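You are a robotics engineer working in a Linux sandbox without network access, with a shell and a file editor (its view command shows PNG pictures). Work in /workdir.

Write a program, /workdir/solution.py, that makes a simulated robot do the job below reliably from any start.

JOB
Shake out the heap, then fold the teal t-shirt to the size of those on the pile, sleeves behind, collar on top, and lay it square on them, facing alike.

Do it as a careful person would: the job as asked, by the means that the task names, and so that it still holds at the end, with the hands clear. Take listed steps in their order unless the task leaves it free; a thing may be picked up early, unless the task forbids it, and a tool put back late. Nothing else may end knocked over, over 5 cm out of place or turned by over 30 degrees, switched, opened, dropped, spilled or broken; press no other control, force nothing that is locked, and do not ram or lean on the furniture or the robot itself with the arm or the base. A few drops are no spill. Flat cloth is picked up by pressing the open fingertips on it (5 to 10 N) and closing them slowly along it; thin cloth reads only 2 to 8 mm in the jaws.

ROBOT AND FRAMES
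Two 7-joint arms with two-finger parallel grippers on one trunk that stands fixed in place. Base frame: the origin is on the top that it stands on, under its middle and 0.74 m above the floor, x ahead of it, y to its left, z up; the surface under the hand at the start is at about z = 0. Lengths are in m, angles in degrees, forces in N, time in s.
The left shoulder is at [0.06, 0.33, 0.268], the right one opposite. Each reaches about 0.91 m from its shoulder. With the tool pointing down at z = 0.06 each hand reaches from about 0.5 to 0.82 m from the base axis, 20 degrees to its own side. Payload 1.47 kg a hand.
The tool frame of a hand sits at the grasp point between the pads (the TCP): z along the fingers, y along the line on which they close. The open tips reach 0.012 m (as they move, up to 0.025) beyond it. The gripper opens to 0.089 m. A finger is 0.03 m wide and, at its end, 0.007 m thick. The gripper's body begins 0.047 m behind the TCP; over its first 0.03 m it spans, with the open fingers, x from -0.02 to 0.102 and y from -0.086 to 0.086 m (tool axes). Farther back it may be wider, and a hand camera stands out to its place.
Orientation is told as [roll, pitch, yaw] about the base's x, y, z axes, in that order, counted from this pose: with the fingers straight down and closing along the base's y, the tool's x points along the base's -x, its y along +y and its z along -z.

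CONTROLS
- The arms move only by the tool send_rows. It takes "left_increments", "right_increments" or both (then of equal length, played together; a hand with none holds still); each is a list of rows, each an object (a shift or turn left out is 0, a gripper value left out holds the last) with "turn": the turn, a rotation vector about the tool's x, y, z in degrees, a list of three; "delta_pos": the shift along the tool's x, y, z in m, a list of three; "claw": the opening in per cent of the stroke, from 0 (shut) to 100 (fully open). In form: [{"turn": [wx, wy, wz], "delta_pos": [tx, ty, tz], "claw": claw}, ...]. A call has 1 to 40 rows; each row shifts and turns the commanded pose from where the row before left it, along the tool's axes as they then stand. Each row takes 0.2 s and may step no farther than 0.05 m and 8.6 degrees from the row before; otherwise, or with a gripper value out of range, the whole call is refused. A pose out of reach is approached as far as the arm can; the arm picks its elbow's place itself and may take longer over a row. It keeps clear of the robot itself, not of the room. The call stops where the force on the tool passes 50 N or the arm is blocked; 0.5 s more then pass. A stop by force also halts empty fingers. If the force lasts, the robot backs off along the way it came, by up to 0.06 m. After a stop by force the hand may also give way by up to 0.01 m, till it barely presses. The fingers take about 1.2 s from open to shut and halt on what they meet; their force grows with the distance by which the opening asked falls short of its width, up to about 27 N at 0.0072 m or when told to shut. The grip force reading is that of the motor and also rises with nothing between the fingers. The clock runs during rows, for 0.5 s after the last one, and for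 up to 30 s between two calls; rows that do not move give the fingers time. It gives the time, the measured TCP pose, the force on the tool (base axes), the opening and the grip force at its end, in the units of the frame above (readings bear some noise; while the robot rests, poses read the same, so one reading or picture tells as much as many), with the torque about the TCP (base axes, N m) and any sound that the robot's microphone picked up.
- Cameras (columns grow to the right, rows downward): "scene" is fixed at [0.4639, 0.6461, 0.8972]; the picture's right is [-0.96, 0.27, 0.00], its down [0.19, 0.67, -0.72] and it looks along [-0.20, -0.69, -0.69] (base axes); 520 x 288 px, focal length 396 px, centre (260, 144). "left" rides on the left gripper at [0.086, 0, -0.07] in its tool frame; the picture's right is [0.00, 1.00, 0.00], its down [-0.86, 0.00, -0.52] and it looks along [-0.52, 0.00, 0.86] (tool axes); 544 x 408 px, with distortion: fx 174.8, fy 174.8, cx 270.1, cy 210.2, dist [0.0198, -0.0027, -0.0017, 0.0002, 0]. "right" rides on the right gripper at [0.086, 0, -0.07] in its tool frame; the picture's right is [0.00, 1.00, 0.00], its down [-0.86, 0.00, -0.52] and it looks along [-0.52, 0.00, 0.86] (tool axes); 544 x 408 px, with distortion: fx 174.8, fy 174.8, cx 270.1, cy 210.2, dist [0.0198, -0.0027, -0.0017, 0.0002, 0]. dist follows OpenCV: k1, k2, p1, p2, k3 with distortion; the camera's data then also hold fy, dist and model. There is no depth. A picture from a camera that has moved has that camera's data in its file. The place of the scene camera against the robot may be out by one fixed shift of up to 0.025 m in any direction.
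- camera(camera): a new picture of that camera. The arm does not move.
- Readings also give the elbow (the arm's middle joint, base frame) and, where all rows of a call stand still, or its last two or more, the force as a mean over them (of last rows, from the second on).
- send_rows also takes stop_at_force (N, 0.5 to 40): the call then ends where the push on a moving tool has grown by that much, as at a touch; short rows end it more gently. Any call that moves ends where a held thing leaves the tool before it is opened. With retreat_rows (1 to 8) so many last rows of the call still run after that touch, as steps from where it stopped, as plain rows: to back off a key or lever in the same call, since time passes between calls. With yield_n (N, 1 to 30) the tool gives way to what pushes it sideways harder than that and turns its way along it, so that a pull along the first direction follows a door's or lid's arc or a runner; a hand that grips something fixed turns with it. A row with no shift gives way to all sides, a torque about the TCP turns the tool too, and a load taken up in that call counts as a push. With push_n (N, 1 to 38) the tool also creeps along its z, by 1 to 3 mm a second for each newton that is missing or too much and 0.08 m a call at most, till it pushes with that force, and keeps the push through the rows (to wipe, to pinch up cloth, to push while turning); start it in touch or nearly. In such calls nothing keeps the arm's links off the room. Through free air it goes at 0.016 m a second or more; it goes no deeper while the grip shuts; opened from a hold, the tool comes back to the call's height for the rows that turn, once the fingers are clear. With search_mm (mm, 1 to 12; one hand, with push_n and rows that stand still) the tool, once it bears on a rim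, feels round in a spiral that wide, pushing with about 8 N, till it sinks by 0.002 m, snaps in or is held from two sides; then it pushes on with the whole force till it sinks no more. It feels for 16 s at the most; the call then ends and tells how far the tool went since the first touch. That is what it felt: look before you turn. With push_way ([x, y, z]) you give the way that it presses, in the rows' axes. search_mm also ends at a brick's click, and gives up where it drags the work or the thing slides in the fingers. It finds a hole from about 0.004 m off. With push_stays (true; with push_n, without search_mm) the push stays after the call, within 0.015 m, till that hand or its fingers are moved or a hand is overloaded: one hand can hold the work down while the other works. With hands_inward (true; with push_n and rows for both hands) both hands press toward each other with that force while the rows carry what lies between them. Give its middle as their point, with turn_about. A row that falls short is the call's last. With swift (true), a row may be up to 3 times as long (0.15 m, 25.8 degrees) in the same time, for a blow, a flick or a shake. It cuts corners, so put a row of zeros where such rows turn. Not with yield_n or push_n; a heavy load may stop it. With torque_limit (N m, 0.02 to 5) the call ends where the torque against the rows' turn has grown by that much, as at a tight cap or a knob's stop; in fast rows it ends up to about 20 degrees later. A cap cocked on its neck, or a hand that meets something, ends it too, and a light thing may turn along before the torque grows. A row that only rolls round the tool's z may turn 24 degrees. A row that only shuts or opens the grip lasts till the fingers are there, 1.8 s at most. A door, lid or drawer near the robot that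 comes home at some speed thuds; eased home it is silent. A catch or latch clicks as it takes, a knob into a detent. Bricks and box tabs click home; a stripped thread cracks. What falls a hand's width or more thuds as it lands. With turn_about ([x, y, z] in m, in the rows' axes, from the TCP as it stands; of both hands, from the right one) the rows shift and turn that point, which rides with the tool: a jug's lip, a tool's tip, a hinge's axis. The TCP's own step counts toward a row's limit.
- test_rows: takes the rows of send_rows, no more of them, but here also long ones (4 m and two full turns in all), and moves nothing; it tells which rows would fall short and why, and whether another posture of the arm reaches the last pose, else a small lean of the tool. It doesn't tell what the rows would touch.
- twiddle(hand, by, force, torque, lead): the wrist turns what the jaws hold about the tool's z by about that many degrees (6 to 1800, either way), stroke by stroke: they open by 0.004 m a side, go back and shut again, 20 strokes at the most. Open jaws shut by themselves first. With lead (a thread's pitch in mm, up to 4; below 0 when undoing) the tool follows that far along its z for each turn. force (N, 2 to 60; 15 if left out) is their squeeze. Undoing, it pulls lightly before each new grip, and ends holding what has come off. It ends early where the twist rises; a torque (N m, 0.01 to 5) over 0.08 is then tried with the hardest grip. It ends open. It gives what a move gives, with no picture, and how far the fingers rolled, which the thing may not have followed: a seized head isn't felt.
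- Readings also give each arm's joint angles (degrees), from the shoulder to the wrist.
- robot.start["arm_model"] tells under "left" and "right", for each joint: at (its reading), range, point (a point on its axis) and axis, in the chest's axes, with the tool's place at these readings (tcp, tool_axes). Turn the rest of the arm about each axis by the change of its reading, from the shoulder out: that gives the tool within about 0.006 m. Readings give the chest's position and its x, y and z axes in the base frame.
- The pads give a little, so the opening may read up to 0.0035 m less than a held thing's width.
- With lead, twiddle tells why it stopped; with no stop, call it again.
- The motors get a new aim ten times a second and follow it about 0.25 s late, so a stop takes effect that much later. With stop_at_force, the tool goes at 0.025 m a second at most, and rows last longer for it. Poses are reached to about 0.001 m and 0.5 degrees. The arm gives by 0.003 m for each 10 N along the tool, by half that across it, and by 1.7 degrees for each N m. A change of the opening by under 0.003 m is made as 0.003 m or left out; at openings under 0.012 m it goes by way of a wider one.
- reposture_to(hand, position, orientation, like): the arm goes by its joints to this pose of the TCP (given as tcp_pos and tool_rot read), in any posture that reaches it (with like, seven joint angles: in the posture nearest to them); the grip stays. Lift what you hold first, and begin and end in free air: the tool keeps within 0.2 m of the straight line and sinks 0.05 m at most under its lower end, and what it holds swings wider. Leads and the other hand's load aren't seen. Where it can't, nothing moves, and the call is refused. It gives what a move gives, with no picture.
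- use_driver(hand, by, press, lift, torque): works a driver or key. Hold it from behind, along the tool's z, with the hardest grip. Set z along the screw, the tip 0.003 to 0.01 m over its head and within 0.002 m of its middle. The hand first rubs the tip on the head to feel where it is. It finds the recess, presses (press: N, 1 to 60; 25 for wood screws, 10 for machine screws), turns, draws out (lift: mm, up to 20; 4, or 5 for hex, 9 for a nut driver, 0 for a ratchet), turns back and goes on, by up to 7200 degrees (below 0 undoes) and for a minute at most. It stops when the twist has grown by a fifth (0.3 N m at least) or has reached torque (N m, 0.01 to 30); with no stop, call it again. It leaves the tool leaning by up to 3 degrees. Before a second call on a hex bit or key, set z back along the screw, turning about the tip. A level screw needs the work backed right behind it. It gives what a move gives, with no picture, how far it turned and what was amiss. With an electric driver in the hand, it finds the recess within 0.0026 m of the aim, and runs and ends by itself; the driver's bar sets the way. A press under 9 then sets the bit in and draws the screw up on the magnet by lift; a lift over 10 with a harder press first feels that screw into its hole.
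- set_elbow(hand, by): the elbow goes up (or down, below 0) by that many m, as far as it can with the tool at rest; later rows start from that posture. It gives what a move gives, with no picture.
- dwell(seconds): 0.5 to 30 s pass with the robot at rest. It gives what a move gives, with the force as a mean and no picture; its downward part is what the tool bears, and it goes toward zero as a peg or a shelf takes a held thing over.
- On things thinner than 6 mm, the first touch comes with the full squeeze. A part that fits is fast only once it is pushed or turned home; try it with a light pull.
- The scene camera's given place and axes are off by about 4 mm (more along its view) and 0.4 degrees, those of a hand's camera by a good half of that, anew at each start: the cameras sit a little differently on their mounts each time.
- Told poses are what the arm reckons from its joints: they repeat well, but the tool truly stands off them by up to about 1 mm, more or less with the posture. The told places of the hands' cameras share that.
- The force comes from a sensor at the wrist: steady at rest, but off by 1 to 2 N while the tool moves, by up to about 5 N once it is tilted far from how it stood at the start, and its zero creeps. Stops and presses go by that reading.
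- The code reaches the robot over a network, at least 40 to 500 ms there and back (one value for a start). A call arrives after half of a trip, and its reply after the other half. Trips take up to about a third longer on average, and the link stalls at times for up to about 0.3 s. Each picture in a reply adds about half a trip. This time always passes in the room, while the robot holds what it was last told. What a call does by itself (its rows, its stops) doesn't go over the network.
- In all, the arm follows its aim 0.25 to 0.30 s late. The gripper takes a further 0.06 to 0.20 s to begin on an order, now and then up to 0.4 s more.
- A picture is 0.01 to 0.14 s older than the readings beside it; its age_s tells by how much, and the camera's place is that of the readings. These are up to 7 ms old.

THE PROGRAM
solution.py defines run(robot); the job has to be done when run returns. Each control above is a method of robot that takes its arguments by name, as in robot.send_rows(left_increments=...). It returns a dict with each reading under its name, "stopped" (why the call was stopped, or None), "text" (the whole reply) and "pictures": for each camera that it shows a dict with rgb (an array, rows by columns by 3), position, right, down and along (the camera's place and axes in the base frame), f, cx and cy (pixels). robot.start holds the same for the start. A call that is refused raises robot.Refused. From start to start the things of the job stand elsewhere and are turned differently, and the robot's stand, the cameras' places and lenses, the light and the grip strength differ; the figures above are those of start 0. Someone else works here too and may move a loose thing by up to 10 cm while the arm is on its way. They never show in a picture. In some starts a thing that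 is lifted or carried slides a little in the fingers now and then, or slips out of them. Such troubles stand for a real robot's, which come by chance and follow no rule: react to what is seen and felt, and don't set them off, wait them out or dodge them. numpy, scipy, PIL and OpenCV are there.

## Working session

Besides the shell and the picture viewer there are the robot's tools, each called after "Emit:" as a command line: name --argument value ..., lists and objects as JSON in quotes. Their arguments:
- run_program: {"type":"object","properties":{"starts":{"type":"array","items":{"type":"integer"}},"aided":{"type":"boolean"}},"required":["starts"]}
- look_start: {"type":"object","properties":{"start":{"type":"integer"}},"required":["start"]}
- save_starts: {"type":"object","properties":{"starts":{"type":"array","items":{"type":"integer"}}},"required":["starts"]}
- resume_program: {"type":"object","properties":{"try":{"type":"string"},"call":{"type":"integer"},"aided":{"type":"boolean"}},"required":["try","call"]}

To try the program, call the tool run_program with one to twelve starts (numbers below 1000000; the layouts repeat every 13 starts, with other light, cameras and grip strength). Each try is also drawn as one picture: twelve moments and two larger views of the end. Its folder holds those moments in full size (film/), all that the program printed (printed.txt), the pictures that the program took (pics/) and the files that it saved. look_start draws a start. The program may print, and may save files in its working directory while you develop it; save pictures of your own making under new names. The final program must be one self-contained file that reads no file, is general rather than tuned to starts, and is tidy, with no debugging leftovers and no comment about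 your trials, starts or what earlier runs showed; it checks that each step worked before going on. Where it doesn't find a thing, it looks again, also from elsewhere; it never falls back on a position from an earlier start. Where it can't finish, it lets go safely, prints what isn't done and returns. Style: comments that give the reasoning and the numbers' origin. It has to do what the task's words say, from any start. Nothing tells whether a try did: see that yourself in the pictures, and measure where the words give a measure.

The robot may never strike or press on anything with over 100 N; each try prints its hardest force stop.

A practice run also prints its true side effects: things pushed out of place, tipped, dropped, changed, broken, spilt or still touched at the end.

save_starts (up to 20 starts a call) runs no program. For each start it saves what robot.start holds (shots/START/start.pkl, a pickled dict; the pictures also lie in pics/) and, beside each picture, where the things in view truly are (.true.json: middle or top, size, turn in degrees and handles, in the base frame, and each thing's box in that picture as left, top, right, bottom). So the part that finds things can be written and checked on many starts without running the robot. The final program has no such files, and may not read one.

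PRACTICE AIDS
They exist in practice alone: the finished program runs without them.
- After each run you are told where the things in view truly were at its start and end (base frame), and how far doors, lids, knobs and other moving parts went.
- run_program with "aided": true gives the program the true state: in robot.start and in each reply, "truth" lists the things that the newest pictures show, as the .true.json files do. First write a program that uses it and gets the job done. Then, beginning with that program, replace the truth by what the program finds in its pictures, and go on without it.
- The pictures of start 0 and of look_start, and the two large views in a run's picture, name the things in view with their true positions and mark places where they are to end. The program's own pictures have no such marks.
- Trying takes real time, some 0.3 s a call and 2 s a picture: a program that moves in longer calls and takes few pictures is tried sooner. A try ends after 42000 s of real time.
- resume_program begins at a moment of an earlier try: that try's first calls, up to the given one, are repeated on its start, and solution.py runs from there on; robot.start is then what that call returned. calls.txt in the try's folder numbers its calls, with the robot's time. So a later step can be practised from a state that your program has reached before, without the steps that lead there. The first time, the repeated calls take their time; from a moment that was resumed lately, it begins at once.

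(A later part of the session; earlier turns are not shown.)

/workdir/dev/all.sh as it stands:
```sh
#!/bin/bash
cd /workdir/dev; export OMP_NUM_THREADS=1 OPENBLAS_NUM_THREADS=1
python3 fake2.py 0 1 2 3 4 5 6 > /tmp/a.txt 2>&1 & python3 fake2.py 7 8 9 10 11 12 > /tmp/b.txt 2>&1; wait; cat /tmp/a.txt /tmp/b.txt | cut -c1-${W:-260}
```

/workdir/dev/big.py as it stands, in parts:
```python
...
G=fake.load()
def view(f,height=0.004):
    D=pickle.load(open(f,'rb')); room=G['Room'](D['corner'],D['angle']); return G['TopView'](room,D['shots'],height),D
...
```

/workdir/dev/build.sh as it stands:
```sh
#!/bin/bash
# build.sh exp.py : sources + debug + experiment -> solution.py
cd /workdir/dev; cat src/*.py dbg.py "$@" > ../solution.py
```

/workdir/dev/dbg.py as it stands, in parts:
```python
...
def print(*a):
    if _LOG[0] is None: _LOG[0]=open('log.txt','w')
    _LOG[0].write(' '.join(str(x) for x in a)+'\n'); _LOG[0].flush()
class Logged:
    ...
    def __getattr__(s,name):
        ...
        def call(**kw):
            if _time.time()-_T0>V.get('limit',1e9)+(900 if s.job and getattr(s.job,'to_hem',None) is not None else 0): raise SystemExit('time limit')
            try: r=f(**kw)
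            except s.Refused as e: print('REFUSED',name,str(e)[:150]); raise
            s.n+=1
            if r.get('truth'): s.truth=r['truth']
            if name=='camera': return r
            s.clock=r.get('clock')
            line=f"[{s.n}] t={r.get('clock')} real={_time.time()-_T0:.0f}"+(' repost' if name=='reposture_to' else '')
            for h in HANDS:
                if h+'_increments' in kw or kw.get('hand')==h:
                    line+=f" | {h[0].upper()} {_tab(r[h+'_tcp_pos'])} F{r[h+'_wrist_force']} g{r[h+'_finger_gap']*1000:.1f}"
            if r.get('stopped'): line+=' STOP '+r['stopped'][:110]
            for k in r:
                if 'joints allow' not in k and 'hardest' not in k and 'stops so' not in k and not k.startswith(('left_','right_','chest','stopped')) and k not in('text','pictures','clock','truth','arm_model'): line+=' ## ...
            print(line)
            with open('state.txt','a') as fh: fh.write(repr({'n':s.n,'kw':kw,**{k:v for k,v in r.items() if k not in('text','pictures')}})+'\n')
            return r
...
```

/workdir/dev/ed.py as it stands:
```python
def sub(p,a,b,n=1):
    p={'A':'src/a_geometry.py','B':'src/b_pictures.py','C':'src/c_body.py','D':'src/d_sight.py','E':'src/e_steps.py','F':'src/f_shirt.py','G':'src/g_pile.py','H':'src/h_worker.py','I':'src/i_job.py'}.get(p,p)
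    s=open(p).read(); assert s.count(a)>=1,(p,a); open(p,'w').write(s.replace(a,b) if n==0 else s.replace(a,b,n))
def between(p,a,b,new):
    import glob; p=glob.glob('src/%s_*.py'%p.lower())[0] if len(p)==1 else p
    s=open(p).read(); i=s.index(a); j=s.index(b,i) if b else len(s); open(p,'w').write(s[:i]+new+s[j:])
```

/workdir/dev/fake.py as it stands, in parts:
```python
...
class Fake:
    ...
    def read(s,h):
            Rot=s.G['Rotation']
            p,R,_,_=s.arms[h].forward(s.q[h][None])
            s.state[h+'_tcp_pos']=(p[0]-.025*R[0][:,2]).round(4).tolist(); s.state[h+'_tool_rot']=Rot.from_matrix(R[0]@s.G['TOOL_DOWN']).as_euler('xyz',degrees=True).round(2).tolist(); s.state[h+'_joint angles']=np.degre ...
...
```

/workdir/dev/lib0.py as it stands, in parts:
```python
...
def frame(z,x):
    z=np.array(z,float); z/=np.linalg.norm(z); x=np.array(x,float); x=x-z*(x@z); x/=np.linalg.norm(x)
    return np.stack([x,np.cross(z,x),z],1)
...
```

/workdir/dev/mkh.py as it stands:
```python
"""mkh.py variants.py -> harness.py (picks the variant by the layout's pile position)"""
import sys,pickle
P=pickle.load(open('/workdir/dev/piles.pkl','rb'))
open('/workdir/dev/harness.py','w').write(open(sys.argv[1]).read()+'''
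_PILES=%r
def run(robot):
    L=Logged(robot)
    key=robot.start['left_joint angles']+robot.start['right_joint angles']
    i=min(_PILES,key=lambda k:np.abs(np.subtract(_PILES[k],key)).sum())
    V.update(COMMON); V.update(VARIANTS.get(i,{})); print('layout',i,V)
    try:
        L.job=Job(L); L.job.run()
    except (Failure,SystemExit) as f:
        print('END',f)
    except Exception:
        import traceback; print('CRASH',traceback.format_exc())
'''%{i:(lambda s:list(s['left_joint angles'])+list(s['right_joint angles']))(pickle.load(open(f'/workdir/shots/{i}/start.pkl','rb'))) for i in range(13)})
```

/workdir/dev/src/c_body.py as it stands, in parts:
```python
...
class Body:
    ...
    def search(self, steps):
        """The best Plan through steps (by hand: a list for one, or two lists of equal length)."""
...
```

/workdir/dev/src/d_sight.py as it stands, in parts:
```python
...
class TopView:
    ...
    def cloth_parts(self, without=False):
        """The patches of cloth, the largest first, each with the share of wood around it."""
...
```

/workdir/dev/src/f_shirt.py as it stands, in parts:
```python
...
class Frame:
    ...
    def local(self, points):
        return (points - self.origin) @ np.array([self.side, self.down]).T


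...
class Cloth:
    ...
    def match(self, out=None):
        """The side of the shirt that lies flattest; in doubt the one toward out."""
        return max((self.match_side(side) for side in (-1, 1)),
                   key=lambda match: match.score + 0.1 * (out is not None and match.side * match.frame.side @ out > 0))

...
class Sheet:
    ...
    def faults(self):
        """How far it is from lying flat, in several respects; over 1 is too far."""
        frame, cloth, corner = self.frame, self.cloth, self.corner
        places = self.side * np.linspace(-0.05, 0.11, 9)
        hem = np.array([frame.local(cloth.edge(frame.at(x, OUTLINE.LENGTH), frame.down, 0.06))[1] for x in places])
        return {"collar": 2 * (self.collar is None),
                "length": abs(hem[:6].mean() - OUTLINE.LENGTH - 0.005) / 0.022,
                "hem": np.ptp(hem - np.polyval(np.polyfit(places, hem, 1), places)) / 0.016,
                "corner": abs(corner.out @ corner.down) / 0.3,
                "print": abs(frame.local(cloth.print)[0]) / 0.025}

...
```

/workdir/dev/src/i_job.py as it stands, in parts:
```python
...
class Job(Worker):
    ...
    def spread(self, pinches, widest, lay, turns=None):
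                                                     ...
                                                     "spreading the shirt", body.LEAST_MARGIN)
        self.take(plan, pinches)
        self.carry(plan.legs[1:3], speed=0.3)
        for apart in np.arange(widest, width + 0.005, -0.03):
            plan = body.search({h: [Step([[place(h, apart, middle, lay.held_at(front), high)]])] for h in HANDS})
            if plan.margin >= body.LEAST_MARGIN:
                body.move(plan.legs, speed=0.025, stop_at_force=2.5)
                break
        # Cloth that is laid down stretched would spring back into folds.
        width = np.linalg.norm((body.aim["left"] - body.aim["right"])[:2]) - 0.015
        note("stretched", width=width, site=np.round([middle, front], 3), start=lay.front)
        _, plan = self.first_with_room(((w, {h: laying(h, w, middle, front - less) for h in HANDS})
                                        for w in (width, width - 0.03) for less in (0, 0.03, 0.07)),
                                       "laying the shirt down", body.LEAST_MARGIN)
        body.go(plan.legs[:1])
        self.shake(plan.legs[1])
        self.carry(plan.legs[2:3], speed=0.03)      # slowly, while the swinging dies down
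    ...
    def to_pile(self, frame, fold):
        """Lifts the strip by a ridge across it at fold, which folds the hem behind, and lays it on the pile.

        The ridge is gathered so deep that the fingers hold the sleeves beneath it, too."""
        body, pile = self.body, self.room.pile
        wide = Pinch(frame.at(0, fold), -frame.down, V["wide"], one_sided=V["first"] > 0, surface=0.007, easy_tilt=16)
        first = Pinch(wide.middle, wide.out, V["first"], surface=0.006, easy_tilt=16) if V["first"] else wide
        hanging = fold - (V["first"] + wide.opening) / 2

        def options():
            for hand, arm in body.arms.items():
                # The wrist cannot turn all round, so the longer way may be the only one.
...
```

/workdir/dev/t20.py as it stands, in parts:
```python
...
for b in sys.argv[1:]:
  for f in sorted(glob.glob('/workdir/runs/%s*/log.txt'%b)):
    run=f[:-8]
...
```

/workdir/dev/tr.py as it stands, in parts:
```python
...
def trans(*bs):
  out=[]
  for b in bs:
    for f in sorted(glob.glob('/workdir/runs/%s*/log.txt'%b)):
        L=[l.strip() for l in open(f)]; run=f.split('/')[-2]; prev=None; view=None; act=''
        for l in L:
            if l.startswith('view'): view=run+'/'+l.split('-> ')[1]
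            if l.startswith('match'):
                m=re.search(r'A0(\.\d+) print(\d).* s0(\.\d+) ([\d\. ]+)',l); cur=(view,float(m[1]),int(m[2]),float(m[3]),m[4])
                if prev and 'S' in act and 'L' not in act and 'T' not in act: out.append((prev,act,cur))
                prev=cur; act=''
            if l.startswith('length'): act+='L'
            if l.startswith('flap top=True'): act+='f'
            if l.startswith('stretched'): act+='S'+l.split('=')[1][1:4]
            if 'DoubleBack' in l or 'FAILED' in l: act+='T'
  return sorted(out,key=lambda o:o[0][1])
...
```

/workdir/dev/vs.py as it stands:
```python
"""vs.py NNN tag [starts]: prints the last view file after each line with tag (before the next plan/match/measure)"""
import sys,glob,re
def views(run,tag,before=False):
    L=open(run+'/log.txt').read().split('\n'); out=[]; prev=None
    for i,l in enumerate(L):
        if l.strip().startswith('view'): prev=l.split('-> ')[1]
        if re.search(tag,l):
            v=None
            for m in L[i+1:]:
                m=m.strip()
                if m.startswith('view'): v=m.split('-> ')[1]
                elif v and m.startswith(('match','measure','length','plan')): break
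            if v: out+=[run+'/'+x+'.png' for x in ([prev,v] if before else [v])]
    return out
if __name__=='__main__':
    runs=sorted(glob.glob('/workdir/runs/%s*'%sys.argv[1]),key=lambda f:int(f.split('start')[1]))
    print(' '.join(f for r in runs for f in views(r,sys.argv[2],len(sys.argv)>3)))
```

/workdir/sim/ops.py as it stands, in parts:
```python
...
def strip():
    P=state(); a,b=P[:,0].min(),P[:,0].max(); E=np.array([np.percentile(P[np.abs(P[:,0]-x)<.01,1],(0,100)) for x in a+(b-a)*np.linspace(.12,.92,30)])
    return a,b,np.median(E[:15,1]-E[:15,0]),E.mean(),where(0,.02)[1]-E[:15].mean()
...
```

```bash
cd /workdir/dev; cat > t24.py <<'E'
import glob,sys,numpy as np
from big import view,G
from vs import views
fs=[]
for b in ('011','013'):
    for r in sorted(glob.glob('/workdir/runs/%s*'%b),key=lambda f:int(f.split('start')[1])):
        fs+=views(r,'spread')
out=[]
for f in dict.fromkeys(fs):
    v,D=view(f.replace('.png','.pkl')); room=v.room
    parts=[m for m,w in v.cloth_parts() if w<.2]
    if not parts: continue
    c=G['Cloth'](v,parts[0])
    if c.print is None or c.area<.075: continue
    m=c.match()
    if abs(m.frame.down@room.left)<.9: continue
    down=room.left*np.sign(m.frame.down@room.left)
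    for o in (-1,):
        try:
            s=G['Sheet'](c,down,o*room.ahead); F=s.faults()
            print(f[14:-9],'A%.3f'%c.area,'OK ' if max(F.values())<1 else '-- ',' '.join('%s %.2f'%kv for kv in F.items()))
        except Exception as e: print(f,repr(e))
    out.append(f)
open('/tmp/fs.txt','w').write(' '.join(out))
E
time python3 t24.py; python3 big.py -c 6 -p .002 -s "(.48,.54)" $(cat /tmp/fs.txt)
```

```text
011_start0/v13 A0.099 --  collar 0.00 length 1.29 hem 2.02 corner 0.29 print 1.36
011_start1/v09 A0.091 --  collar 0.00 length 1.11 hem 1.34 corner 1.63 print 1.01
011_start3/v08 A0.102 --  collar 0.00 length 1.43 hem 1.47 corner 0.60 print 0.70
011_start3/v14 A0.119 OK  collar 0.00 length 0.21 hem 0.06 corner 0.30 print 0.44
011_start4/v07 A0.115 OK  collar 0.00 length 0.66 hem 0.06 corner 0.00 print 0.73
011_start6/v13 A0.103 --  collar 0.00 length 2.20 hem 0.28 corner 0.10 print 0.83
011_start7/v11 A0.115 OK  collar 0.00 length 0.16 hem 0.10 corner 0.10 print 0.73
011_start9/v10 A0.121 OK  collar 0.00 length 0.02 hem 0.08 corner 0.00 print 0.26
011_start9/v16 A0.116 OK  collar 0.00 length 0.12 hem 0.05 corner 0.10 print 0.62
011_start10/v11 A0.118 OK  collar 0.00 length 0.24 hem 0.27 corner 0.10 print 0.61
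011_start11/v08 A0.109 OK  collar 0.00 length 0.70 hem 0.25 corner 0.00 print 0.57
011_start12/v10 A0.122 OK  collar 0.00 length 0.41 hem 0.11 corner 0.20 print 0.39
011_start12/v21 A0.107 OK  collar 0.00 length 0.40 hem 0.18 corner 0.61 print 0.53
013_start14/v12 A0.110 OK  collar 0.00 length 0.06 hem 0.27 corner 0.00 print 0.58
013_start15/v09 A0.115 OK  collar 0.00 length 0.27 hem 0.17 corner 0.20 print 0.65
013_start15/v16 A0.117 OK  collar 0.00 length 0.14 hem 0.12 corner 0.00 print 0.68
013_start16/v09 A0.105 OK  collar 0.00 length 0.88 hem 0.22 corner 0.10 print 0.55
013_start16/v14 A0.110 --  collar 0.00 length 1.11 hem 0.16 corner 0.00 print 0.77
013_start19/v10 A0.112 OK  collar 0.00 length 0.84 hem 0.39 corner 0.20 print 0.68
013_start19/v16 A0.109 OK  collar 0.00 length 0.92 hem 0.09 corner 0.20 print 0.96
013_start20/v09 A0.118 OK  collar 0.00 length 0.38 hem 0.19 corner 0.10 print 0.65
013_start21/v10 A0.107 --  collar 0.00 length 1.48 hem 0.50 corner 0.31 print 1.15
013_start24/v09 A0.115 OK  collar 0.00 length 0.34 hem 0.69 corner 0.51 print 0.54
013_start25/v10 A0.108 --  collar 2.00 length 0.70 hem 0.51 corner 0.88 print 1.65
013_start25/v16 A0.104 OK  collar 0.00 length 0.79 hem 0.30 corner 0.61 print 0.95
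real	0m19.777s
user	0m27.784s
sys	0m1.074s
```

View /workdir/dev/m.png

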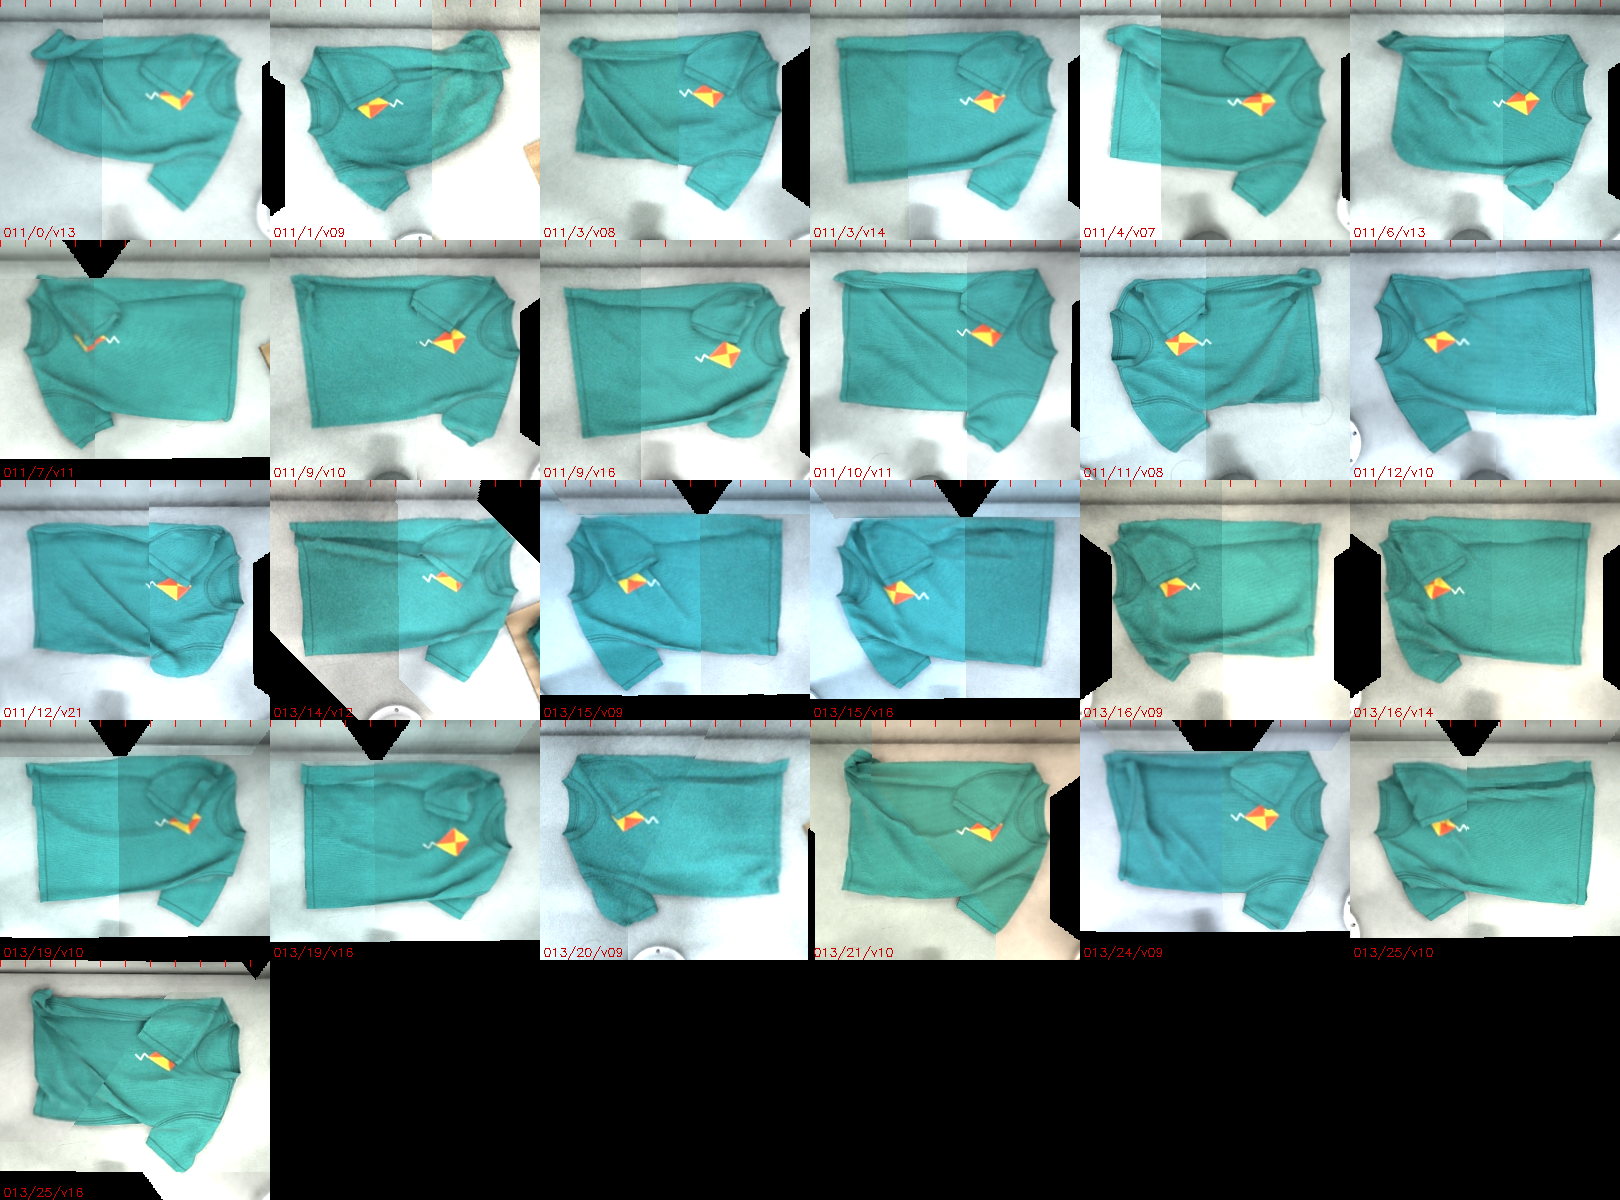

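```bash
cd /workdir/dev; python3 - <<'E'
from ed import *
sub('F','OUTLINE.LENGTH - 0.005) / 0.022','OUTLINE.LENGTH - 0.005) / 0.026')
sub('F','abs(frame.local(cloth.print)[0]) / 0.025}','abs(frame.local(cloth.print)[0]) / 0.03}')
E
cat > var1.py <<'E'

COMMON=dict(photos=True,limit=7200)
_A=dict(first=0,wide=.088,fold=-.009); _B=dict(first=.04,wide=.088,fold=.003); _C=dict(first=.055,wide=.08,fold=.003)
VARIANTS={i:dict(v,narrower=n) for i,(v,n) in {
0:(_A,.016),1:(_B,.01),2:(_C,.01),3:(_B,.016),4:(_A,.01),5:(_C,.016),6:(_B,.01),7:(_A,.01),8:(_C,.016),9:(_B,.016),10:(_A,.016),11:(_B,.01),12:(_C,.01)}.items()}
E
cat > sm.py <<'E'
"""sm.py NNN : one-line story of each run"""
import sys,glob,re
for f in sorted(glob.glob('/workdir/runs/%s*/log.txt'%sys.argv[1]),key=lambda f:int(f.split('start')[1].split('/')[0])):
    o=[]; L=open(f).read().split('\n'); real=0;t=0
    for l in L:
        s=l.strip().split(' | h')[0].split(' -> ')[0]
        if s.startswith('['):
            real=re.search(r'real=(\d+)',s).group(1); t=re.search(r't=(\d+)',s).group(1)
            if 'STOP' in s and 'force on' not in s: o.append('STOP(%s)'%s.split('STOP')[1][:45])
            if '##' in s and 'hardest' not in s.split('##')[1] and 'stops so' not in s.split('##')[1]: o.append('##'+s.split('##')[1][:30])
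        elif s.startswith('length'): o.append('L'+s.split('=')[1][1:4])
        elif s.startswith('match'): m=re.search(r'A0(\.\d+) print(\d).* s0(\.\d+)',s); o.append('M%s/%s%s'%(m[1],m[3],'p'*int(m[2])))
        elif s.startswith('sheet'): o.append('sh('+','.join(k[:3]+v[:3] for k,v in re.findall(r'(collar|length|hem|corner|print)=([\d.]+)',s) if float(v)>=1)+')')
        elif s.startswith('crease'): o.append('cr('+' '.join(re.findall(r'=-?0(\.\d+)',s))+')')
        elif s.startswith('stretched'): o.append('S'+s.split('=')[1][1:4])
        elif s.startswith('spread'): o.append(s.split('=')[1].split()[0])
        elif s.startswith('flap top=True'): o.append('flap')
        elif s.startswith('measure'): o.append('[%s]'%'x'.join(re.findall(r'=0(\.\d+)',s))+'@%s'%t)
        elif s.startswith(('gathered','hang ','packet','fetched')): o.append(s.upper())
        elif s.startswith(('MISSED','FAILED','END','CRASH','REFUSED','no pile')): o.append(s.replace('why=the ','')[:60])
    print(f.split('/')[-2][9:],'t',t,'real',real,':',' '.join(o))
E
python3 mkh.py var1.py; ./build.sh harness.py; W=150 ./all.sh
```

```text
0 ok t 201.2 rep 42 cpu 34 lift:26/6 spre:8/18 layi:10/10 spre:24/25 layi:25/16 spre:9/19 layi:9/9 fold:16/20 carr:4/14 carr:15/15 carr:14/17
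1 ok t 177.5 rep 37 cpu 15 lift:30/8 spre:16/8 layi:16/5 spre:18/30 layi:28/10 spre:7/14 layi:9/9 fold:30/7 carr:9/9 carr:30/10 carr:29/11
2 ok t 201.2 rep 40 cpu 43 lift:12/11 spre:9/18 layi:9/10 spre:8/27 layi:26/14 spre:15/15 layi:15/9 fold:18/17 carr:21/12 carr:24/12 carr:23/14
3 ok t 186.7 rep 43 cpu 14 lift:16/14 spre:14/22 layi:14/9 spre:23/24 layi:24/16 spre:9/18 layi:9/9 fold:17/20 carr:30/5 carr:18/8 carr:9/9
4 ok t 192.1 rep 38 cpu 32 lift:9/36 spre:6/21 layi:21/12 spre:23/25 layi:21/15 spre:8/19 layi:9/10 fold:11/22 carr:5/15 carr:6/17 carr:6/20
5 ok t 195.9 rep 49 cpu 18 lift:26/6 spre:3/12 layi:3/8 spre:5/26 layi:18/9 spre:18/14 layi:18/8 fold:27/6 carr:14/15 carr:6/21 carr:3/55
6 ok t 180.3 rep 35 cpu 15 lift:15/10 spre:5/25 layi:14/11 spre:2/31 layi:19/16 spre:7/22 layi:7/10 fold:19/24 carr:28/9 carr:26/10 carr:25/13
7 ok t 184.2 rep 40 cpu 16 lift:21/13 spre:6/16 layi:6/12 spre:18/24 layi:16/8 spre:11/14 layi:11/10 fold:27/9 carr:12/6 carr:7/11 carr:24/16
8 FAIL the arms have no room for carrying the folded shirt t 164.7 rep 33 cpu 16 lift:25/14 spre:11/18 layi:11/11 spre:19/22 layi:19/14 spre:25/16 lay
  WHY -0.087 right wall[14] 0.006 at 26/33 d0.14 r0.87 z0.24 yaw71 lean[-19.  41.] q[88, -101, -60, 105, -39, 122, -212]
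      right side[7] 0.004 at 25/33 d0.14 r0.87 z0.26 yaw71 lean[-19.  41.] q[89, -98, -59, 103, -37, 123, -210]
      right lim[6] -0.086 at 32/33 d0.29 r0.86 z0.08 yaw71 lean[-21.  33.] q[54, -122, -78, 141, -55, 129, -214]
      right nimble[0] 0.003 at 1/33 d0.17 r0.45 z0.02 yaw-2 lean[36. -1.] q[95, 15, -41, 143, -76, 21, -50]
  WHY -0.0 
9 ok t 186.7 rep 41 cpu 15 lift:19/21 spre:19/15 layi:6/7 spre:23/26 layi:23/15 spre:9/19 layi:9/9 fold:20/21 carr:8/13 carr:17/14 carr:9/16
10 ok t 183.9 rep 37 cpu 38 lift:6/23 lift:6/22 lift:14/16 spre:14/19 layi:14/12 spre:3/29 layi:19/14 spre:9/18 layi:9/9 fold:18/22 carr:27/12 carr:23
11 ok t 180.7 rep 36 cpu 13 lift:18/12 spre:4/24 layi:10/14 spre:2/31 layi:19/16 spre:8/21 layi:8/10 fold:21/22 carr:3/13 carr:2/14 carr:4/16
12 ok t 179.9 rep 33 cpu 34 lift:16/15 spre:5/22 layi:5/14 spre:3/29 layi:17/15 spre:9/19 layi:10/9 fold:20/19 carr:24/8 carr:14/10 carr:14/13
```

```bash
cd /workdir/dev; grep -A14 "^8 FAIL" /tmp/b.txt | cut -c1-420; cat fake2.py
```

```text
8 FAIL the arms have no room for carrying the folded shirt t 164.7 rep 33 cpu 16 lift:25/14 spre:11/18 layi:11/11 spre:19/22 layi:19/14 spre:25/16 layi:25/8 fold:30/13 carr:6/14 carr:8/15 carr:8/17
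  WHY -0.087 right wall[14] 0.006 at 26/33 d0.14 r0.87 z0.24 yaw71 lean[-19.  41.] q[88, -101, -60, 105, -39, 122, -212]
      right side[7] 0.004 at 25/33 d0.14 r0.87 z0.26 yaw71 lean[-19.  41.] q[89, -98, -59, 103, -37, 123, -210]
      right lim[6] -0.086 at 32/33 d0.29 r0.86 z0.08 yaw71 lean[-21.  33.] q[54, -122, -78, 141, -55, 129, -214]
      right nimble[0] 0.003 at 1/33 d0.17 r0.45 z0.02 yaw-2 lean[36. -1.] q[95, 15, -41, 143, -76, 21, -50]
  WHY -0.0 
9 ok t 186.7 rep 41 cpu 15 lift:19/21 spre:19/15 layi:6/7 spre:23/26 layi:23/15 spre:9/19 layi:9/9 fold:20/21 carr:8/13 carr:17/14 carr:9/16
10 ok t 183.9 rep 37 cpu 38 lift:6/23 lift:6/22 lift:14/16 spre:14/19 layi:14/12 spre:3/29 layi:19/14 spre:9/18 layi:9/9 fold:18/22 carr:27/12 carr:23/12 carr:30/12
11 ok t 180.7 rep 36 cpu 13 lift:18/12 spre:4/24 layi:10/14 spre:2/31 layi:19/16 spre:8/21 layi:8/10 fold:21/22 carr:3/13 carr:2/14 carr:4/16
12 ok t 179.9 rep 33 cpu 34 lift:16/15 spre:5/22 layi:5/14 spre:3/29 layi:17/15 spre:9/19 layi:10/9 fold:20/19 carr:24/8 carr:14/10 carr:14/13
"""dry run of the whole job: kinematics + a paper-folding stand-in for the cloth"""
import sys,os,fake,pickle,time,glob,json,numpy as np,cv2
R=pickle.load(open('/workdir/dev/rooms.pkl','rb'))
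PILES=pickle.load(open('/workdir/dev/piles.pkl','rb'))
def dry(i,variant={},verbose=False,shift=(0,0),mirror=int(os.environ.get('M',0)),face=int(os.environ.get('FACE',1))):
    os.makedirs('/tmp/fk',exist_ok=True); os.chdir('/tmp/fk'); t0=time.process_time()
    G=fake.load(''.join(open('/workdir/dev/'+f).read() for f in ['dbg.py','why.py'])); log=[]; G['print']=lambda *a:log.append(' '.join(map(str,a)))
    G.setdefault('V',{}).update(variant); r=fake.Fake(i,G); room=G['Room'](R[i]['corner'],R[i]['angle']); P=room.place; F=G['Frame']; d=G['direction']
    c,yaw=PILES[i]; c=np.add(c,shift); pf=F(c,-d(yaw+90)); box=lambda f,w,l,y=0:f.at(np.array([-1,1,1,-1])*w/2,np.array([-1,-1,1,1])*l/2+y)
    H=np.array([p[1:] for p in G['Outline'].HALF]); full=np.vstack([H,(H*[-1,1])[::-1]])
    st={'poly':[np.array([c[:2] for c in [t for t in R[i]['T'].values() if t['name']=='teal t-shirt'][0]['corners']])],'sides':0}
    def render(p):
        im=np.full(p['rgb'].shape,150,np.uint8)
        def paint(poly,z,col):
            dense=np.concatenate([np.linspace(poly[k-1],poly[k],8) for k in range(len(poly))]); u,v,_=G['project'](p,np.column_stack([dense,np.full(len(dense),z)]))
            if ((np.column_stack([dense,np.full(len(dense),z)])-p['position'])@p['along']).min()>0.03: cv2.fillPoly(im,[np.clip(np.stack([u,v],1),-3000,3000).round().astype(np.int32)],col)
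        paint(box(pf,.224,.27),.008,(150,110,70))
        for poly in st['poly']: paint(poly,.003,(35,125,115))
        if st.get('print') is not None: paint(box(F(st['print'],[1,0]),.04,.04),.003,(240,150,30))
        for z in (.012,.025,.038): paint(box(pf,.186,.222),z,(35,125,115))
        paint(box(pf,.045,.045,.025),.05 if st['poly'] else .07,(240,150,30))
        return im
    r.render=render; L=G['Logged'](r); note=G['note']
    def hook(tag,**kw):
        b=L.job.body
        mid=L.job.middle_run() if L.job.room.pile else 0
        if tag=='trailed': st['poly']=[np.array([P(p[0],p[1]+mid-.39) for p in[(.14,.1),(.08,.4),(.16,.53),(.22,.4)]])]; st['n']=0; st['print']=None
        if tag=='spread':
            m=mirror or (1 if i%2 else -1); a,e=(b.aim[h][:2] for h in (('left','right') if m==1 else ('right','left')))
            st['n']+=1; up=face or st['n']>1; k=kw['lay']
            if st['n']==1:
                A,E=np.array([-.225*m,.11]),np.array([.14*m,.405]); f=F([0,0],[0,1]); ang=G['heading'](e-a)-G['heading'](f.at(*E)-f.at(*A)); f=F([0,0],d(90+ang)); f=F((a+e)/2-f.at(*(A+E)/2),f.down)
                pts=np.vstack([H[:11]*[m,1],(H[:7]*[-m,1])[::-1]])
            elif k=='second': f=st['f']; pts=full.copy(); pts[:,0]=np.clip(pts[:,0],-.088,.088)
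            else:
                g=int(k[4:]); x=.12 if st['n']==2 else .088
                dn=-room.left*m; f=F(a-.05*dn-g*x*room.ahead,dn); pts=full.copy(); pts[:,0]=g*m*np.maximum(g*m*pts[:,0],-x)
            st['poly']=[f.at(*pts.T)]; st['f']=f; st['print']=f.at(0,.135) if up else None
        if tag=='on pile':
            st['poly']=[]; st['print']=None
            if os.environ.get('REDO') and not st.get('redone'): st['bad']=.04; st['redone']=1
        if tag=='spread' and kw['lay']=='second' and os.environ.get('REDO') and not st.get('refolded'): st['bad']=.04; st['refolded']=1
        if tag=='fetched': st['poly']=[np.array([P(p[0],p[1]+mid-.39) for p in[(.14,.3),(.08,.4),(.16,.53),(.26,.4)]])]
        if tag=='FAILED': raise SystemExit(str(kw['why']))
        kw.pop('view',None) if tag!='bad pile' else 0; note(tag,**kw)
    G['note']=hook; G['collar_place']=lambda v,f:np.array([st.pop('bad',0),.01])
    try: L.job=G['Job'](L); L.job.run(); res='ok'
    except (G['Failure'],SystemExit) as f: res='FAIL '+str(f)
    plans=[l.split('what=')[1].replace('margin=','').replace('cost=','').split(' cpu')[0].split() for l in log if l.startswith('    plan')]
    c=[p for p in plans if p[0]=='carrying']; plans=[p for p in plans if p[0]!='carrying' and p[1]!='look']+sorted(c,key=lambda p:float(p[-1]))[:3]
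    print(i,res,'t',L.clock,'rep',getattr(r,'reposts',0),'cpu',round(time.process_time()-t0),' '.join('%s:%d/%d'%((p[0] if len(p[0])>3 else p[1])[:4],float(p[-2])*1000,float(p[-1])) for p in plans),flush=True)
    print('    ',' '.join(l.split('site=')[1].replace('start=','').replace('0.','.') for l in log if 'site=' in l),[l.split('leans=')[1].replace(' ','') for l in log if 'leans=' in l][:1],''.join(l.split('pitch=')[1].replace(' ','') for l in log if 'pitch=' in l)) if os.environ.get('SITE') else 0
    if verbose: print('\n'.join(log))
    elif res!='ok': print('\n'.join([l for l in log if 'WHY' in l][-2:])[:700])
if __name__=='__main__':
    var=eval('dict(%s)'%os.environ.get('V',''))
    D={'VARIANTS':{}}
    if os.environ.get('VF'): exec(open(os.environ['VF']).read(),D)
    for i in map(int,sys.argv[1:]): dry(i,{**var,**D['VARIANTS'].get(i,{})},os.environ.get('VERB'))
```

```bash
cd /workdir; python3 -c "import solution"; wc solution.py
```

```text
  2009  13149 108549 solution.py
```

Emit:
run_program --starts '[26,27,28,29,30,31,32,33,34,35,36,37]' --aided true

```text
start 26: the program ran to its end; ended at 335 s after 202 calls; force stops 0; side effects: none; picture: runs/014_start26/film.png
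truly, at the start (base frame, m): teal t-shirt middle [0.168, 0.09, 0.032], its own corners (two of the hem, then the upper outer ends) [[0.254, 0.09, 0.002], [0.175, 0.084, 0.001], [0.137, 0.195, 0.001], [0.211, 0.007, 0.001]], the middle of its top edge [0.084, 0.132, 0.002], 20% lying open; folded teal t-shirt middle [0.013, -0.571, 0.039], turned -112.0 degrees; folded teal t-shirt middle [0.018, -0.576, 0.018], turned -113.0 degrees; display board middle [0.017, -0.57, 0.004], turned -113.0 degrees
truly, at the end (base frame, m): teal t-shirt middle [0.024, -0.571, 0.07], its own corners (two of the hem, then the upper outer ends) [[0.089, -0.544, 0.053], [0.062, -0.598, 0.055], [0.082, -0.589, 0.063], [0.08, -0.591, 0.051]], the middle of its top edge [0.122, -0.63, 0.04], 27% lying open; folded teal t-shirt middle [0.013, -0.571, 0.039], turned -112.0 degrees; folded teal t-shirt middle [0.018, -0.576, 0.018], turned -113.0 degrees; display board middle [0.017, -0.57, 0.004], turned -113.0 degrees

start 27: the program ran to its end; ended at 387 s after 205 calls; force stops 0; side effects: child tee is still touched; picture: runs/014_start27/film.png
truly, at the start (base frame, m): teal t-shirt middle [0.181, 0.478, 0.032], its own corners (two of the hem, then the upper outer ends) [[0.097, 0.46, 0.002], [0.173, 0.482, 0.001], [0.233, 0.381, 0.001], [0.122, 0.55, 0.001]], the middle of its top edge [0.272, 0.453, 0.002], 20% lying open; folded teal t-shirt middle [0.227, -0.038, 0.039], turned -64.0 degrees; folded teal t-shirt middle [0.233, -0.036, 0.018], turned -65.0 degrees; display board middle [0.229, -0.035, 0.004], turned -65.0 degrees
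truly, at the end (base frame, m): teal t-shirt middle [0.178, 0.34, 0.298], its own corners (two of the hem, then the upper outer ends) [[0.196, 0.104, 0.353], [0.134, 0.329, 0.174], [0.158, 0.563, 0.321], [0.175, 0.168, 0.311]], the middle of its top edge [0.254, 0.383, 0.26], 24% lying open; folded teal t-shirt middle [0.227, -0.038, 0.039], turned -64.0 degrees; folded teal t-shirt middle [0.233, -0.036, 0.018], turned -65.0 degrees; display board middle [0.229, -0.035, 0.004], turned -65.0 degrees

start 28: the program ran to its end; ended at 442 s after 240 calls; force stops 0; side effects: child tee is still touched; picture: runs/014_start28/film.png
truly, at the start (base frame, m): teal t-shirt middle [0.144, 0.119, 0.032], its own corners (two of the hem, then the upper outer ends) [[0.153, 0.162, 0.001], [0.173, 0.113, 0.002], [0.157, 0.006, 0.001], [0.089, 0.156, 0.001]], the middle of its top edge [0.142, 0.084, 0.044], 20% lying open; folded teal t-shirt middle [0.164, -0.527, 0.039], turned -87.0 degrees; folded teal t-shirt middle [0.173, -0.524, 0.018], turned -89.0 degrees; display board middle [0.167, -0.525, 0.004], turned -88.0 degrees
truly, at the end (base frame, m): teal t-shirt middle [0.144, -0.008, 0.237], its own corners (two of the hem, then the upper outer ends) [[0.146, 0.211, 0.325], [0.165, 0.025, 0.164], [0.127, -0.251, 0.331], [0.131, 0.095, 0.035]], the middle of its top edge [0.147, -0.135, 0.133], 18% lying open; folded teal t-shirt middle [0.164, -0.527, 0.039], turned -87.0 degrees

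start 29: the program ran to its end; ended at 461 s after 269 calls; force stops 0; side effects: child tee is still touched; picture: runs/014_start29/film.png
truly, at the start (base frame, m): teal t-shirt middle [0.13, 0.145, 0.032], its own corners (two of the hem, then the upper outer ends) [[0.05, 0.114, 0.002], [0.122, 0.148, 0.001], [0.196, 0.058, 0.001], [0.06, 0.207, 0.001]], the middle of its top edge [0.224, 0.135, 0.002], 20% lying open; folded teal t-shirt middle [0.169, -0.522, 0.039], turned -81.0 degrees; folded teal t-shirt middle [0.176, -0.521, 0.018], turned -83.0 degrees; display board middle [0.172, -0.519, 0.004], turned -82.0 degrees
truly, at the end (base frame, m): teal t-shirt middle [0.174, -0.522, 0.07], its own corners (two of the hem, then the upper outer ends) [[0.252, -0.491, 0.054], [0.228, -0.518, 0.055], [0.203, -0.451, 0.07], [0.213, -0.524, 0.079]], the middle of its top edge [0.288, -0.522, 0.077], 21% lying open; folded teal t-shirt middle [0.169, -0.522, 0.039], turned -81.0 degrees; folded teal t-shirt middle [0.176, -0.521, 0.018], turned -83.0 degrees; display board middle [0.172, -0.519, 0.004], turned -82.0 degrees

start 30: the program ran to its end; ended at 397 s after 236 calls; force stops 0; side effects: none; picture: runs/014_start30/film.png
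truly, at the start (base frame, m): teal t-shirt middle [0.149, 0.096, 0.032], its own corners (two of the hem, then the upper outer ends) [[0.236, 0.1, 0.002], [0.157, 0.091, 0.001], [0.115, 0.201, 0.001], [0.196, 0.015, 0.001]], the middle of its top edge [0.064, 0.136, 0.002], 20% lying open; folded teal t-shirt middle [0.015, -0.547, 0.039], turned -75.0 degrees
truly, at the end (base frame, m): teal t-shirt middle [0.337, -0.03, 0.006], its own corners (two of the hem, then the upper outer ends) [[0.259, 0.033, 0.014], [0.476, 0.136, 0.003], [0.188, 0.088, 0.001], [0.391, -0.294, 0.016]], the middle of its top edge [0.216, -0.153, 0.002], 63% lying open

start 31: the program ran to its end; ended at 472 s after 238 calls; force stops 0; side effects: none; picture: runs/014_start31/film.png
truly, at the start (base frame, m): teal t-shirt middle [0.265, 0.449, 0.032], its own corners (two of the hem, then the upper outer ends) [[0.247, 0.409, 0.001], [0.238, 0.461, 0.002], [0.277, 0.562, 0.001], [0.31, 0.401, 0.001]], the middle of its top edge [0.275, 0.483, 0.044], 19% lying open; folded teal t-shirt middle [0.182, -0.108, 0.039], turned -101.0 degrees; folded teal t-shirt middle [0.19, -0.108, 0.018], turned -102.0 degrees; display board middle [0.186, -0.107, 0.004], turned -102.0 degrees
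truly, at the end (base frame, m): teal t-shirt middle [0.493, 0.558, 0.032], its own corners (two of the hem, then the upper outer ends) [[0.417, 0.576, 0.003], [0.503, 0.554, 0.001], [0.561, 0.473, 0.001], [0.498, 0.607, 0.023]], the middle of its top edge [0.438, 0.613, 0.004], 16% lying open; folded teal t-shirt middle [0.182, -0.108, 0.039], turned -101.0 degrees; folded teal t-shirt middle [0.19, -0.108, 0.018], turned -102.0 degrees; display board middle [0.186, -0.107, 0.004], turned -102.0 degrees

start 32: the program ran to its end; ended at 410 s after 237 calls; force stops 0; side effects: child tee is still touched; picture: runs/014_start32/film.png
truly, at the start (base frame, m): teal t-shirt middle [0.115, 0.116, 0.032], its own corners (two of the hem, then the upper outer ends) [[0.196, 0.147, 0.002], [0.124, 0.113, 0.001], [0.049, 0.203, 0.001], [0.185, 0.054, 0.001]], the middle of its top edge [0.022, 0.126, 0.002], 20% lying open; folded teal t-shirt middle [0.334, -0.499, 0.039], turned -89.0 degrees; folded teal t-shirt middle [0.342, -0.504, 0.018], turned -90.0 degrees; display board middle [0.338, -0.497, 0.004], turned -90.0 degrees
truly, at the end (base frame, m): teal t-shirt middle [0.234, 0.024, 0.006], its own corners (two of the hem, then the upper outer ends) [[0.298, 0.235, 0.002], [0.094, 0.189, 0.022], [0.234, -0.067, 0.002], [0.476, -0.047, 0.01]], the middle of its top edge [0.243, -0.169, 0.002], 76% lying open; folded teal t-shirt middle [0.342, -0.504, 0.018], turned -90.0 degrees; display board middle [0.338, -0.497, 0.004], turned -90.0 degrees; folded teal t-shirt middle [0.334, -0.499, 0.039], turned -89.0 degrees

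start 33: the program ran to its end; ended at 293 s after 176 calls; force stops 0; side effects: none; picture: runs/014_start33/film.png
truly, at the start (base frame, m): teal t-shirt middle [0.198, 0.461, 0.032], its own corners (two of the hem, then the upper outer ends) [[0.21, 0.504, 0.001], [0.227, 0.454, 0.002], [0.206, 0.348, 0.001], [0.145, 0.501, 0.001]], the middle of its top edge [0.195, 0.426, 0.044], 20% lying open; folded teal t-shirt middle [0.277, -0.131, 0.039], turned -65.0 degrees; folded teal t-shirt middle [0.283, -0.131, 0.018], turned -67.0 degrees; display board middle [0.28, -0.127, 0.004], turned -66.0 degrees
truly, at the end (base frame, m): teal t-shirt middle [0.287, -0.106, 0.067], its own corners (two of the hem, then the upper outer ends) [[0.33, -0.026, 0.051], [0.324, -0.086, 0.068], [0.312, -0.076, 0.074], [0.309, 0.015, 0.012]], the middle of its top edge [0.398, -0.1, 0.031], 28% lying open; folded teal t-shirt middle [0.277, -0.131, 0.039], turned -65.0 degrees; folded teal t-shirt middle [0.283, -0.131, 0.018], turned -67.0 degrees; display board middle [0.28, -0.127, 0.004], turned -66.0 degrees

start 34: the program ran to its end; ended at 439 s after 235 calls; force stops 0; side effects: child tee is still touched; picture: runs/014_start34/film.png
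truly, at the start (base frame, m): teal t-shirt middle [0.19, 0.175, 0.032], its own corners (two of the hem, then the upper outer ends) [[0.201, 0.217, 0.001], [0.218, 0.167, 0.002], [0.197, 0.061, 0.001], [0.137, 0.214, 0.001]], the middle of its top edge [0.186, 0.14, 0.044], 20% lying open; folded teal t-shirt middle [0.281, -0.419, 0.039], turned -99.0 degrees; folded teal t-shirt middle [0.288, -0.425, 0.018], turned -100.0 degrees; display board middle [0.285, -0.418, 0.004], turned -100.0 degrees
truly, at the end (base frame, m): teal t-shirt middle [0.353, -0.204, 0.318], its own corners (two of the hem, then the upper outer ends) [[0.311, -0.217, 0.067], [0.351, -0.252, 0.208], [0.361, -0.243, 0.448], [0.364, -0.177, 0.18]], the middle of its top edge [0.373, -0.197, 0.439], 10% lying open; folded teal t-shirt middle [0.281, -0.419, 0.039], turned -99.0 degrees; folded teal t-shirt middle [0.288, -0.425, 0.018], turned -100.0 degrees; display board middle [0.285, -0.418, 0.004], turned -100.0 degrees

start 35: the program ran to its end; ended at 423 s after 242 calls; force stops 0; side effects: child tee is still touched; picture: runs/014_start35/film.png
truly, at the start (base frame, m): teal t-shirt middle [0.115, 0.14, 0.032], its own corners (two of the hem, then the upper outer ends) [[0.12, 0.184, 0.001], [0.145, 0.137, 0.002], [0.139, 0.029, 0.001], [0.057, 0.172, 0.001]], the middle of its top edge [0.116, 0.105, 0.044], 20% lying open; folded teal t-shirt middle [0.303, -0.395, 0.039], turned -67.0 degrees; folded teal t-shirt middle [0.309, -0.387, 0.018], turned -68.0 degrees; display board middle [0.305, -0.391, 0.004], turned -67.0 degrees
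truly, at the end (base frame, m): teal t-shirt middle [0.123, -0.001, 0.234], its own corners (two of the hem, then the upper outer ends) [[0.074, -0.016, 0.226], [0.083, 0.179, 0.336], [0.105, 0.104, 0.034], [0.176, -0.198, 0.316]], the middle of its top edge [0.154, -0.114, 0.147], 23% lying open; folded teal t-shirt middle [0.303, -0.394, 0.039], turned -67.0 degrees; folded teal t-shirt middle [0.309, -0.387, 0.018], turned -68.0 degrees; display board middle [0.305, -0.391, 0.004], turned -67.0 degrees

start 36: the program ran to its end; ended at 381 s after 182 calls; force stops 0; side effects: none; picture: runs/014_start36/film.png
truly, at the start (base frame, m): teal t-shirt middle [0.139, 0.11, 0.032], its own corners (two of the hem, then the upper outer ends) [[0.139, 0.066, 0.001], [0.11, 0.11, 0.002], [0.104, 0.218, 0.001], [0.2, 0.084, 0.001]], the middle of its top edge [0.135, 0.145, 0.044], 19% lying open; folded teal t-shirt middle [0.359, -0.416, 0.039], turned -94.0 degrees; folded teal t-shirt middle [0.365, -0.417, 0.018], turned -95.0 degrees; display board middle [0.363, -0.414, 0.004], turned -95.0 degrees
truly, at the end (base frame, m): teal t-shirt middle [0.358, -0.418, 0.067], its own corners (two of the hem, then the upper outer ends) [[0.407, -0.416, 0.051], [0.396, -0.426, 0.051], [0.408, -0.399, 0.073], [0.413, -0.43, 0.051]], the middle of its top edge [0.491, -0.413, 0.048], 28% lying open; folded teal t-shirt middle [0.359, -0.416, 0.039], turned -94.0 degrees; folded teal t-shirt middle [0.365, -0.417, 0.018], turned -95.0 degrees; display board middle [0.363, -0.414, 0.004], turned -95.0 degrees

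start 37: the program ran to its end; ended at 501 s after 278 calls; force stops 11, the hardest at 86 N; side effects: child tee is still touched; picture: runs/014_start37/film.png
truly, at the start (base frame, m): teal t-shirt middle [0.15, 0.056, 0.032], its own corners (two of the hem, then the upper outer ends) [[0.133, 0.015, 0.001], [0.122, 0.067, 0.002], [0.158, 0.169, 0.001], [0.196, 0.009, 0.001]], the middle of its top edge [0.159, 0.09, 0.044], 19% lying open; folded teal t-shirt middle [0.06, -0.54, 0.039], turned -96.0 degrees; folded teal t-shirt middle [0.07, -0.538, 0.018], turned -98.0 degrees; display board middle [0.064, -0.539, 0.004], turned -97.0 degrees
truly, at the end (base frame, m): teal t-shirt middle [0.158, -0.546, 0.163], its own corners (two of the hem, then the upper outer ends) [[0.18, -0.549, 0.042], [0.139, -0.585, 0.085], [0.181, -0.53, 0.11], [0.184, -0.503, 0.065]], the middle of its top edge [0.202, -0.558, 0.069], 13% lying open; folded teal t-shirt middle [0.06, -0.54, 0.039], turned -96.0 degrees; folded teal t-shirt middle [0.07, -0.538, 0.018], turned -98.0 degrees; display board middle [0.064, -0.539, 0.004], turned -97.0 degrees
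```

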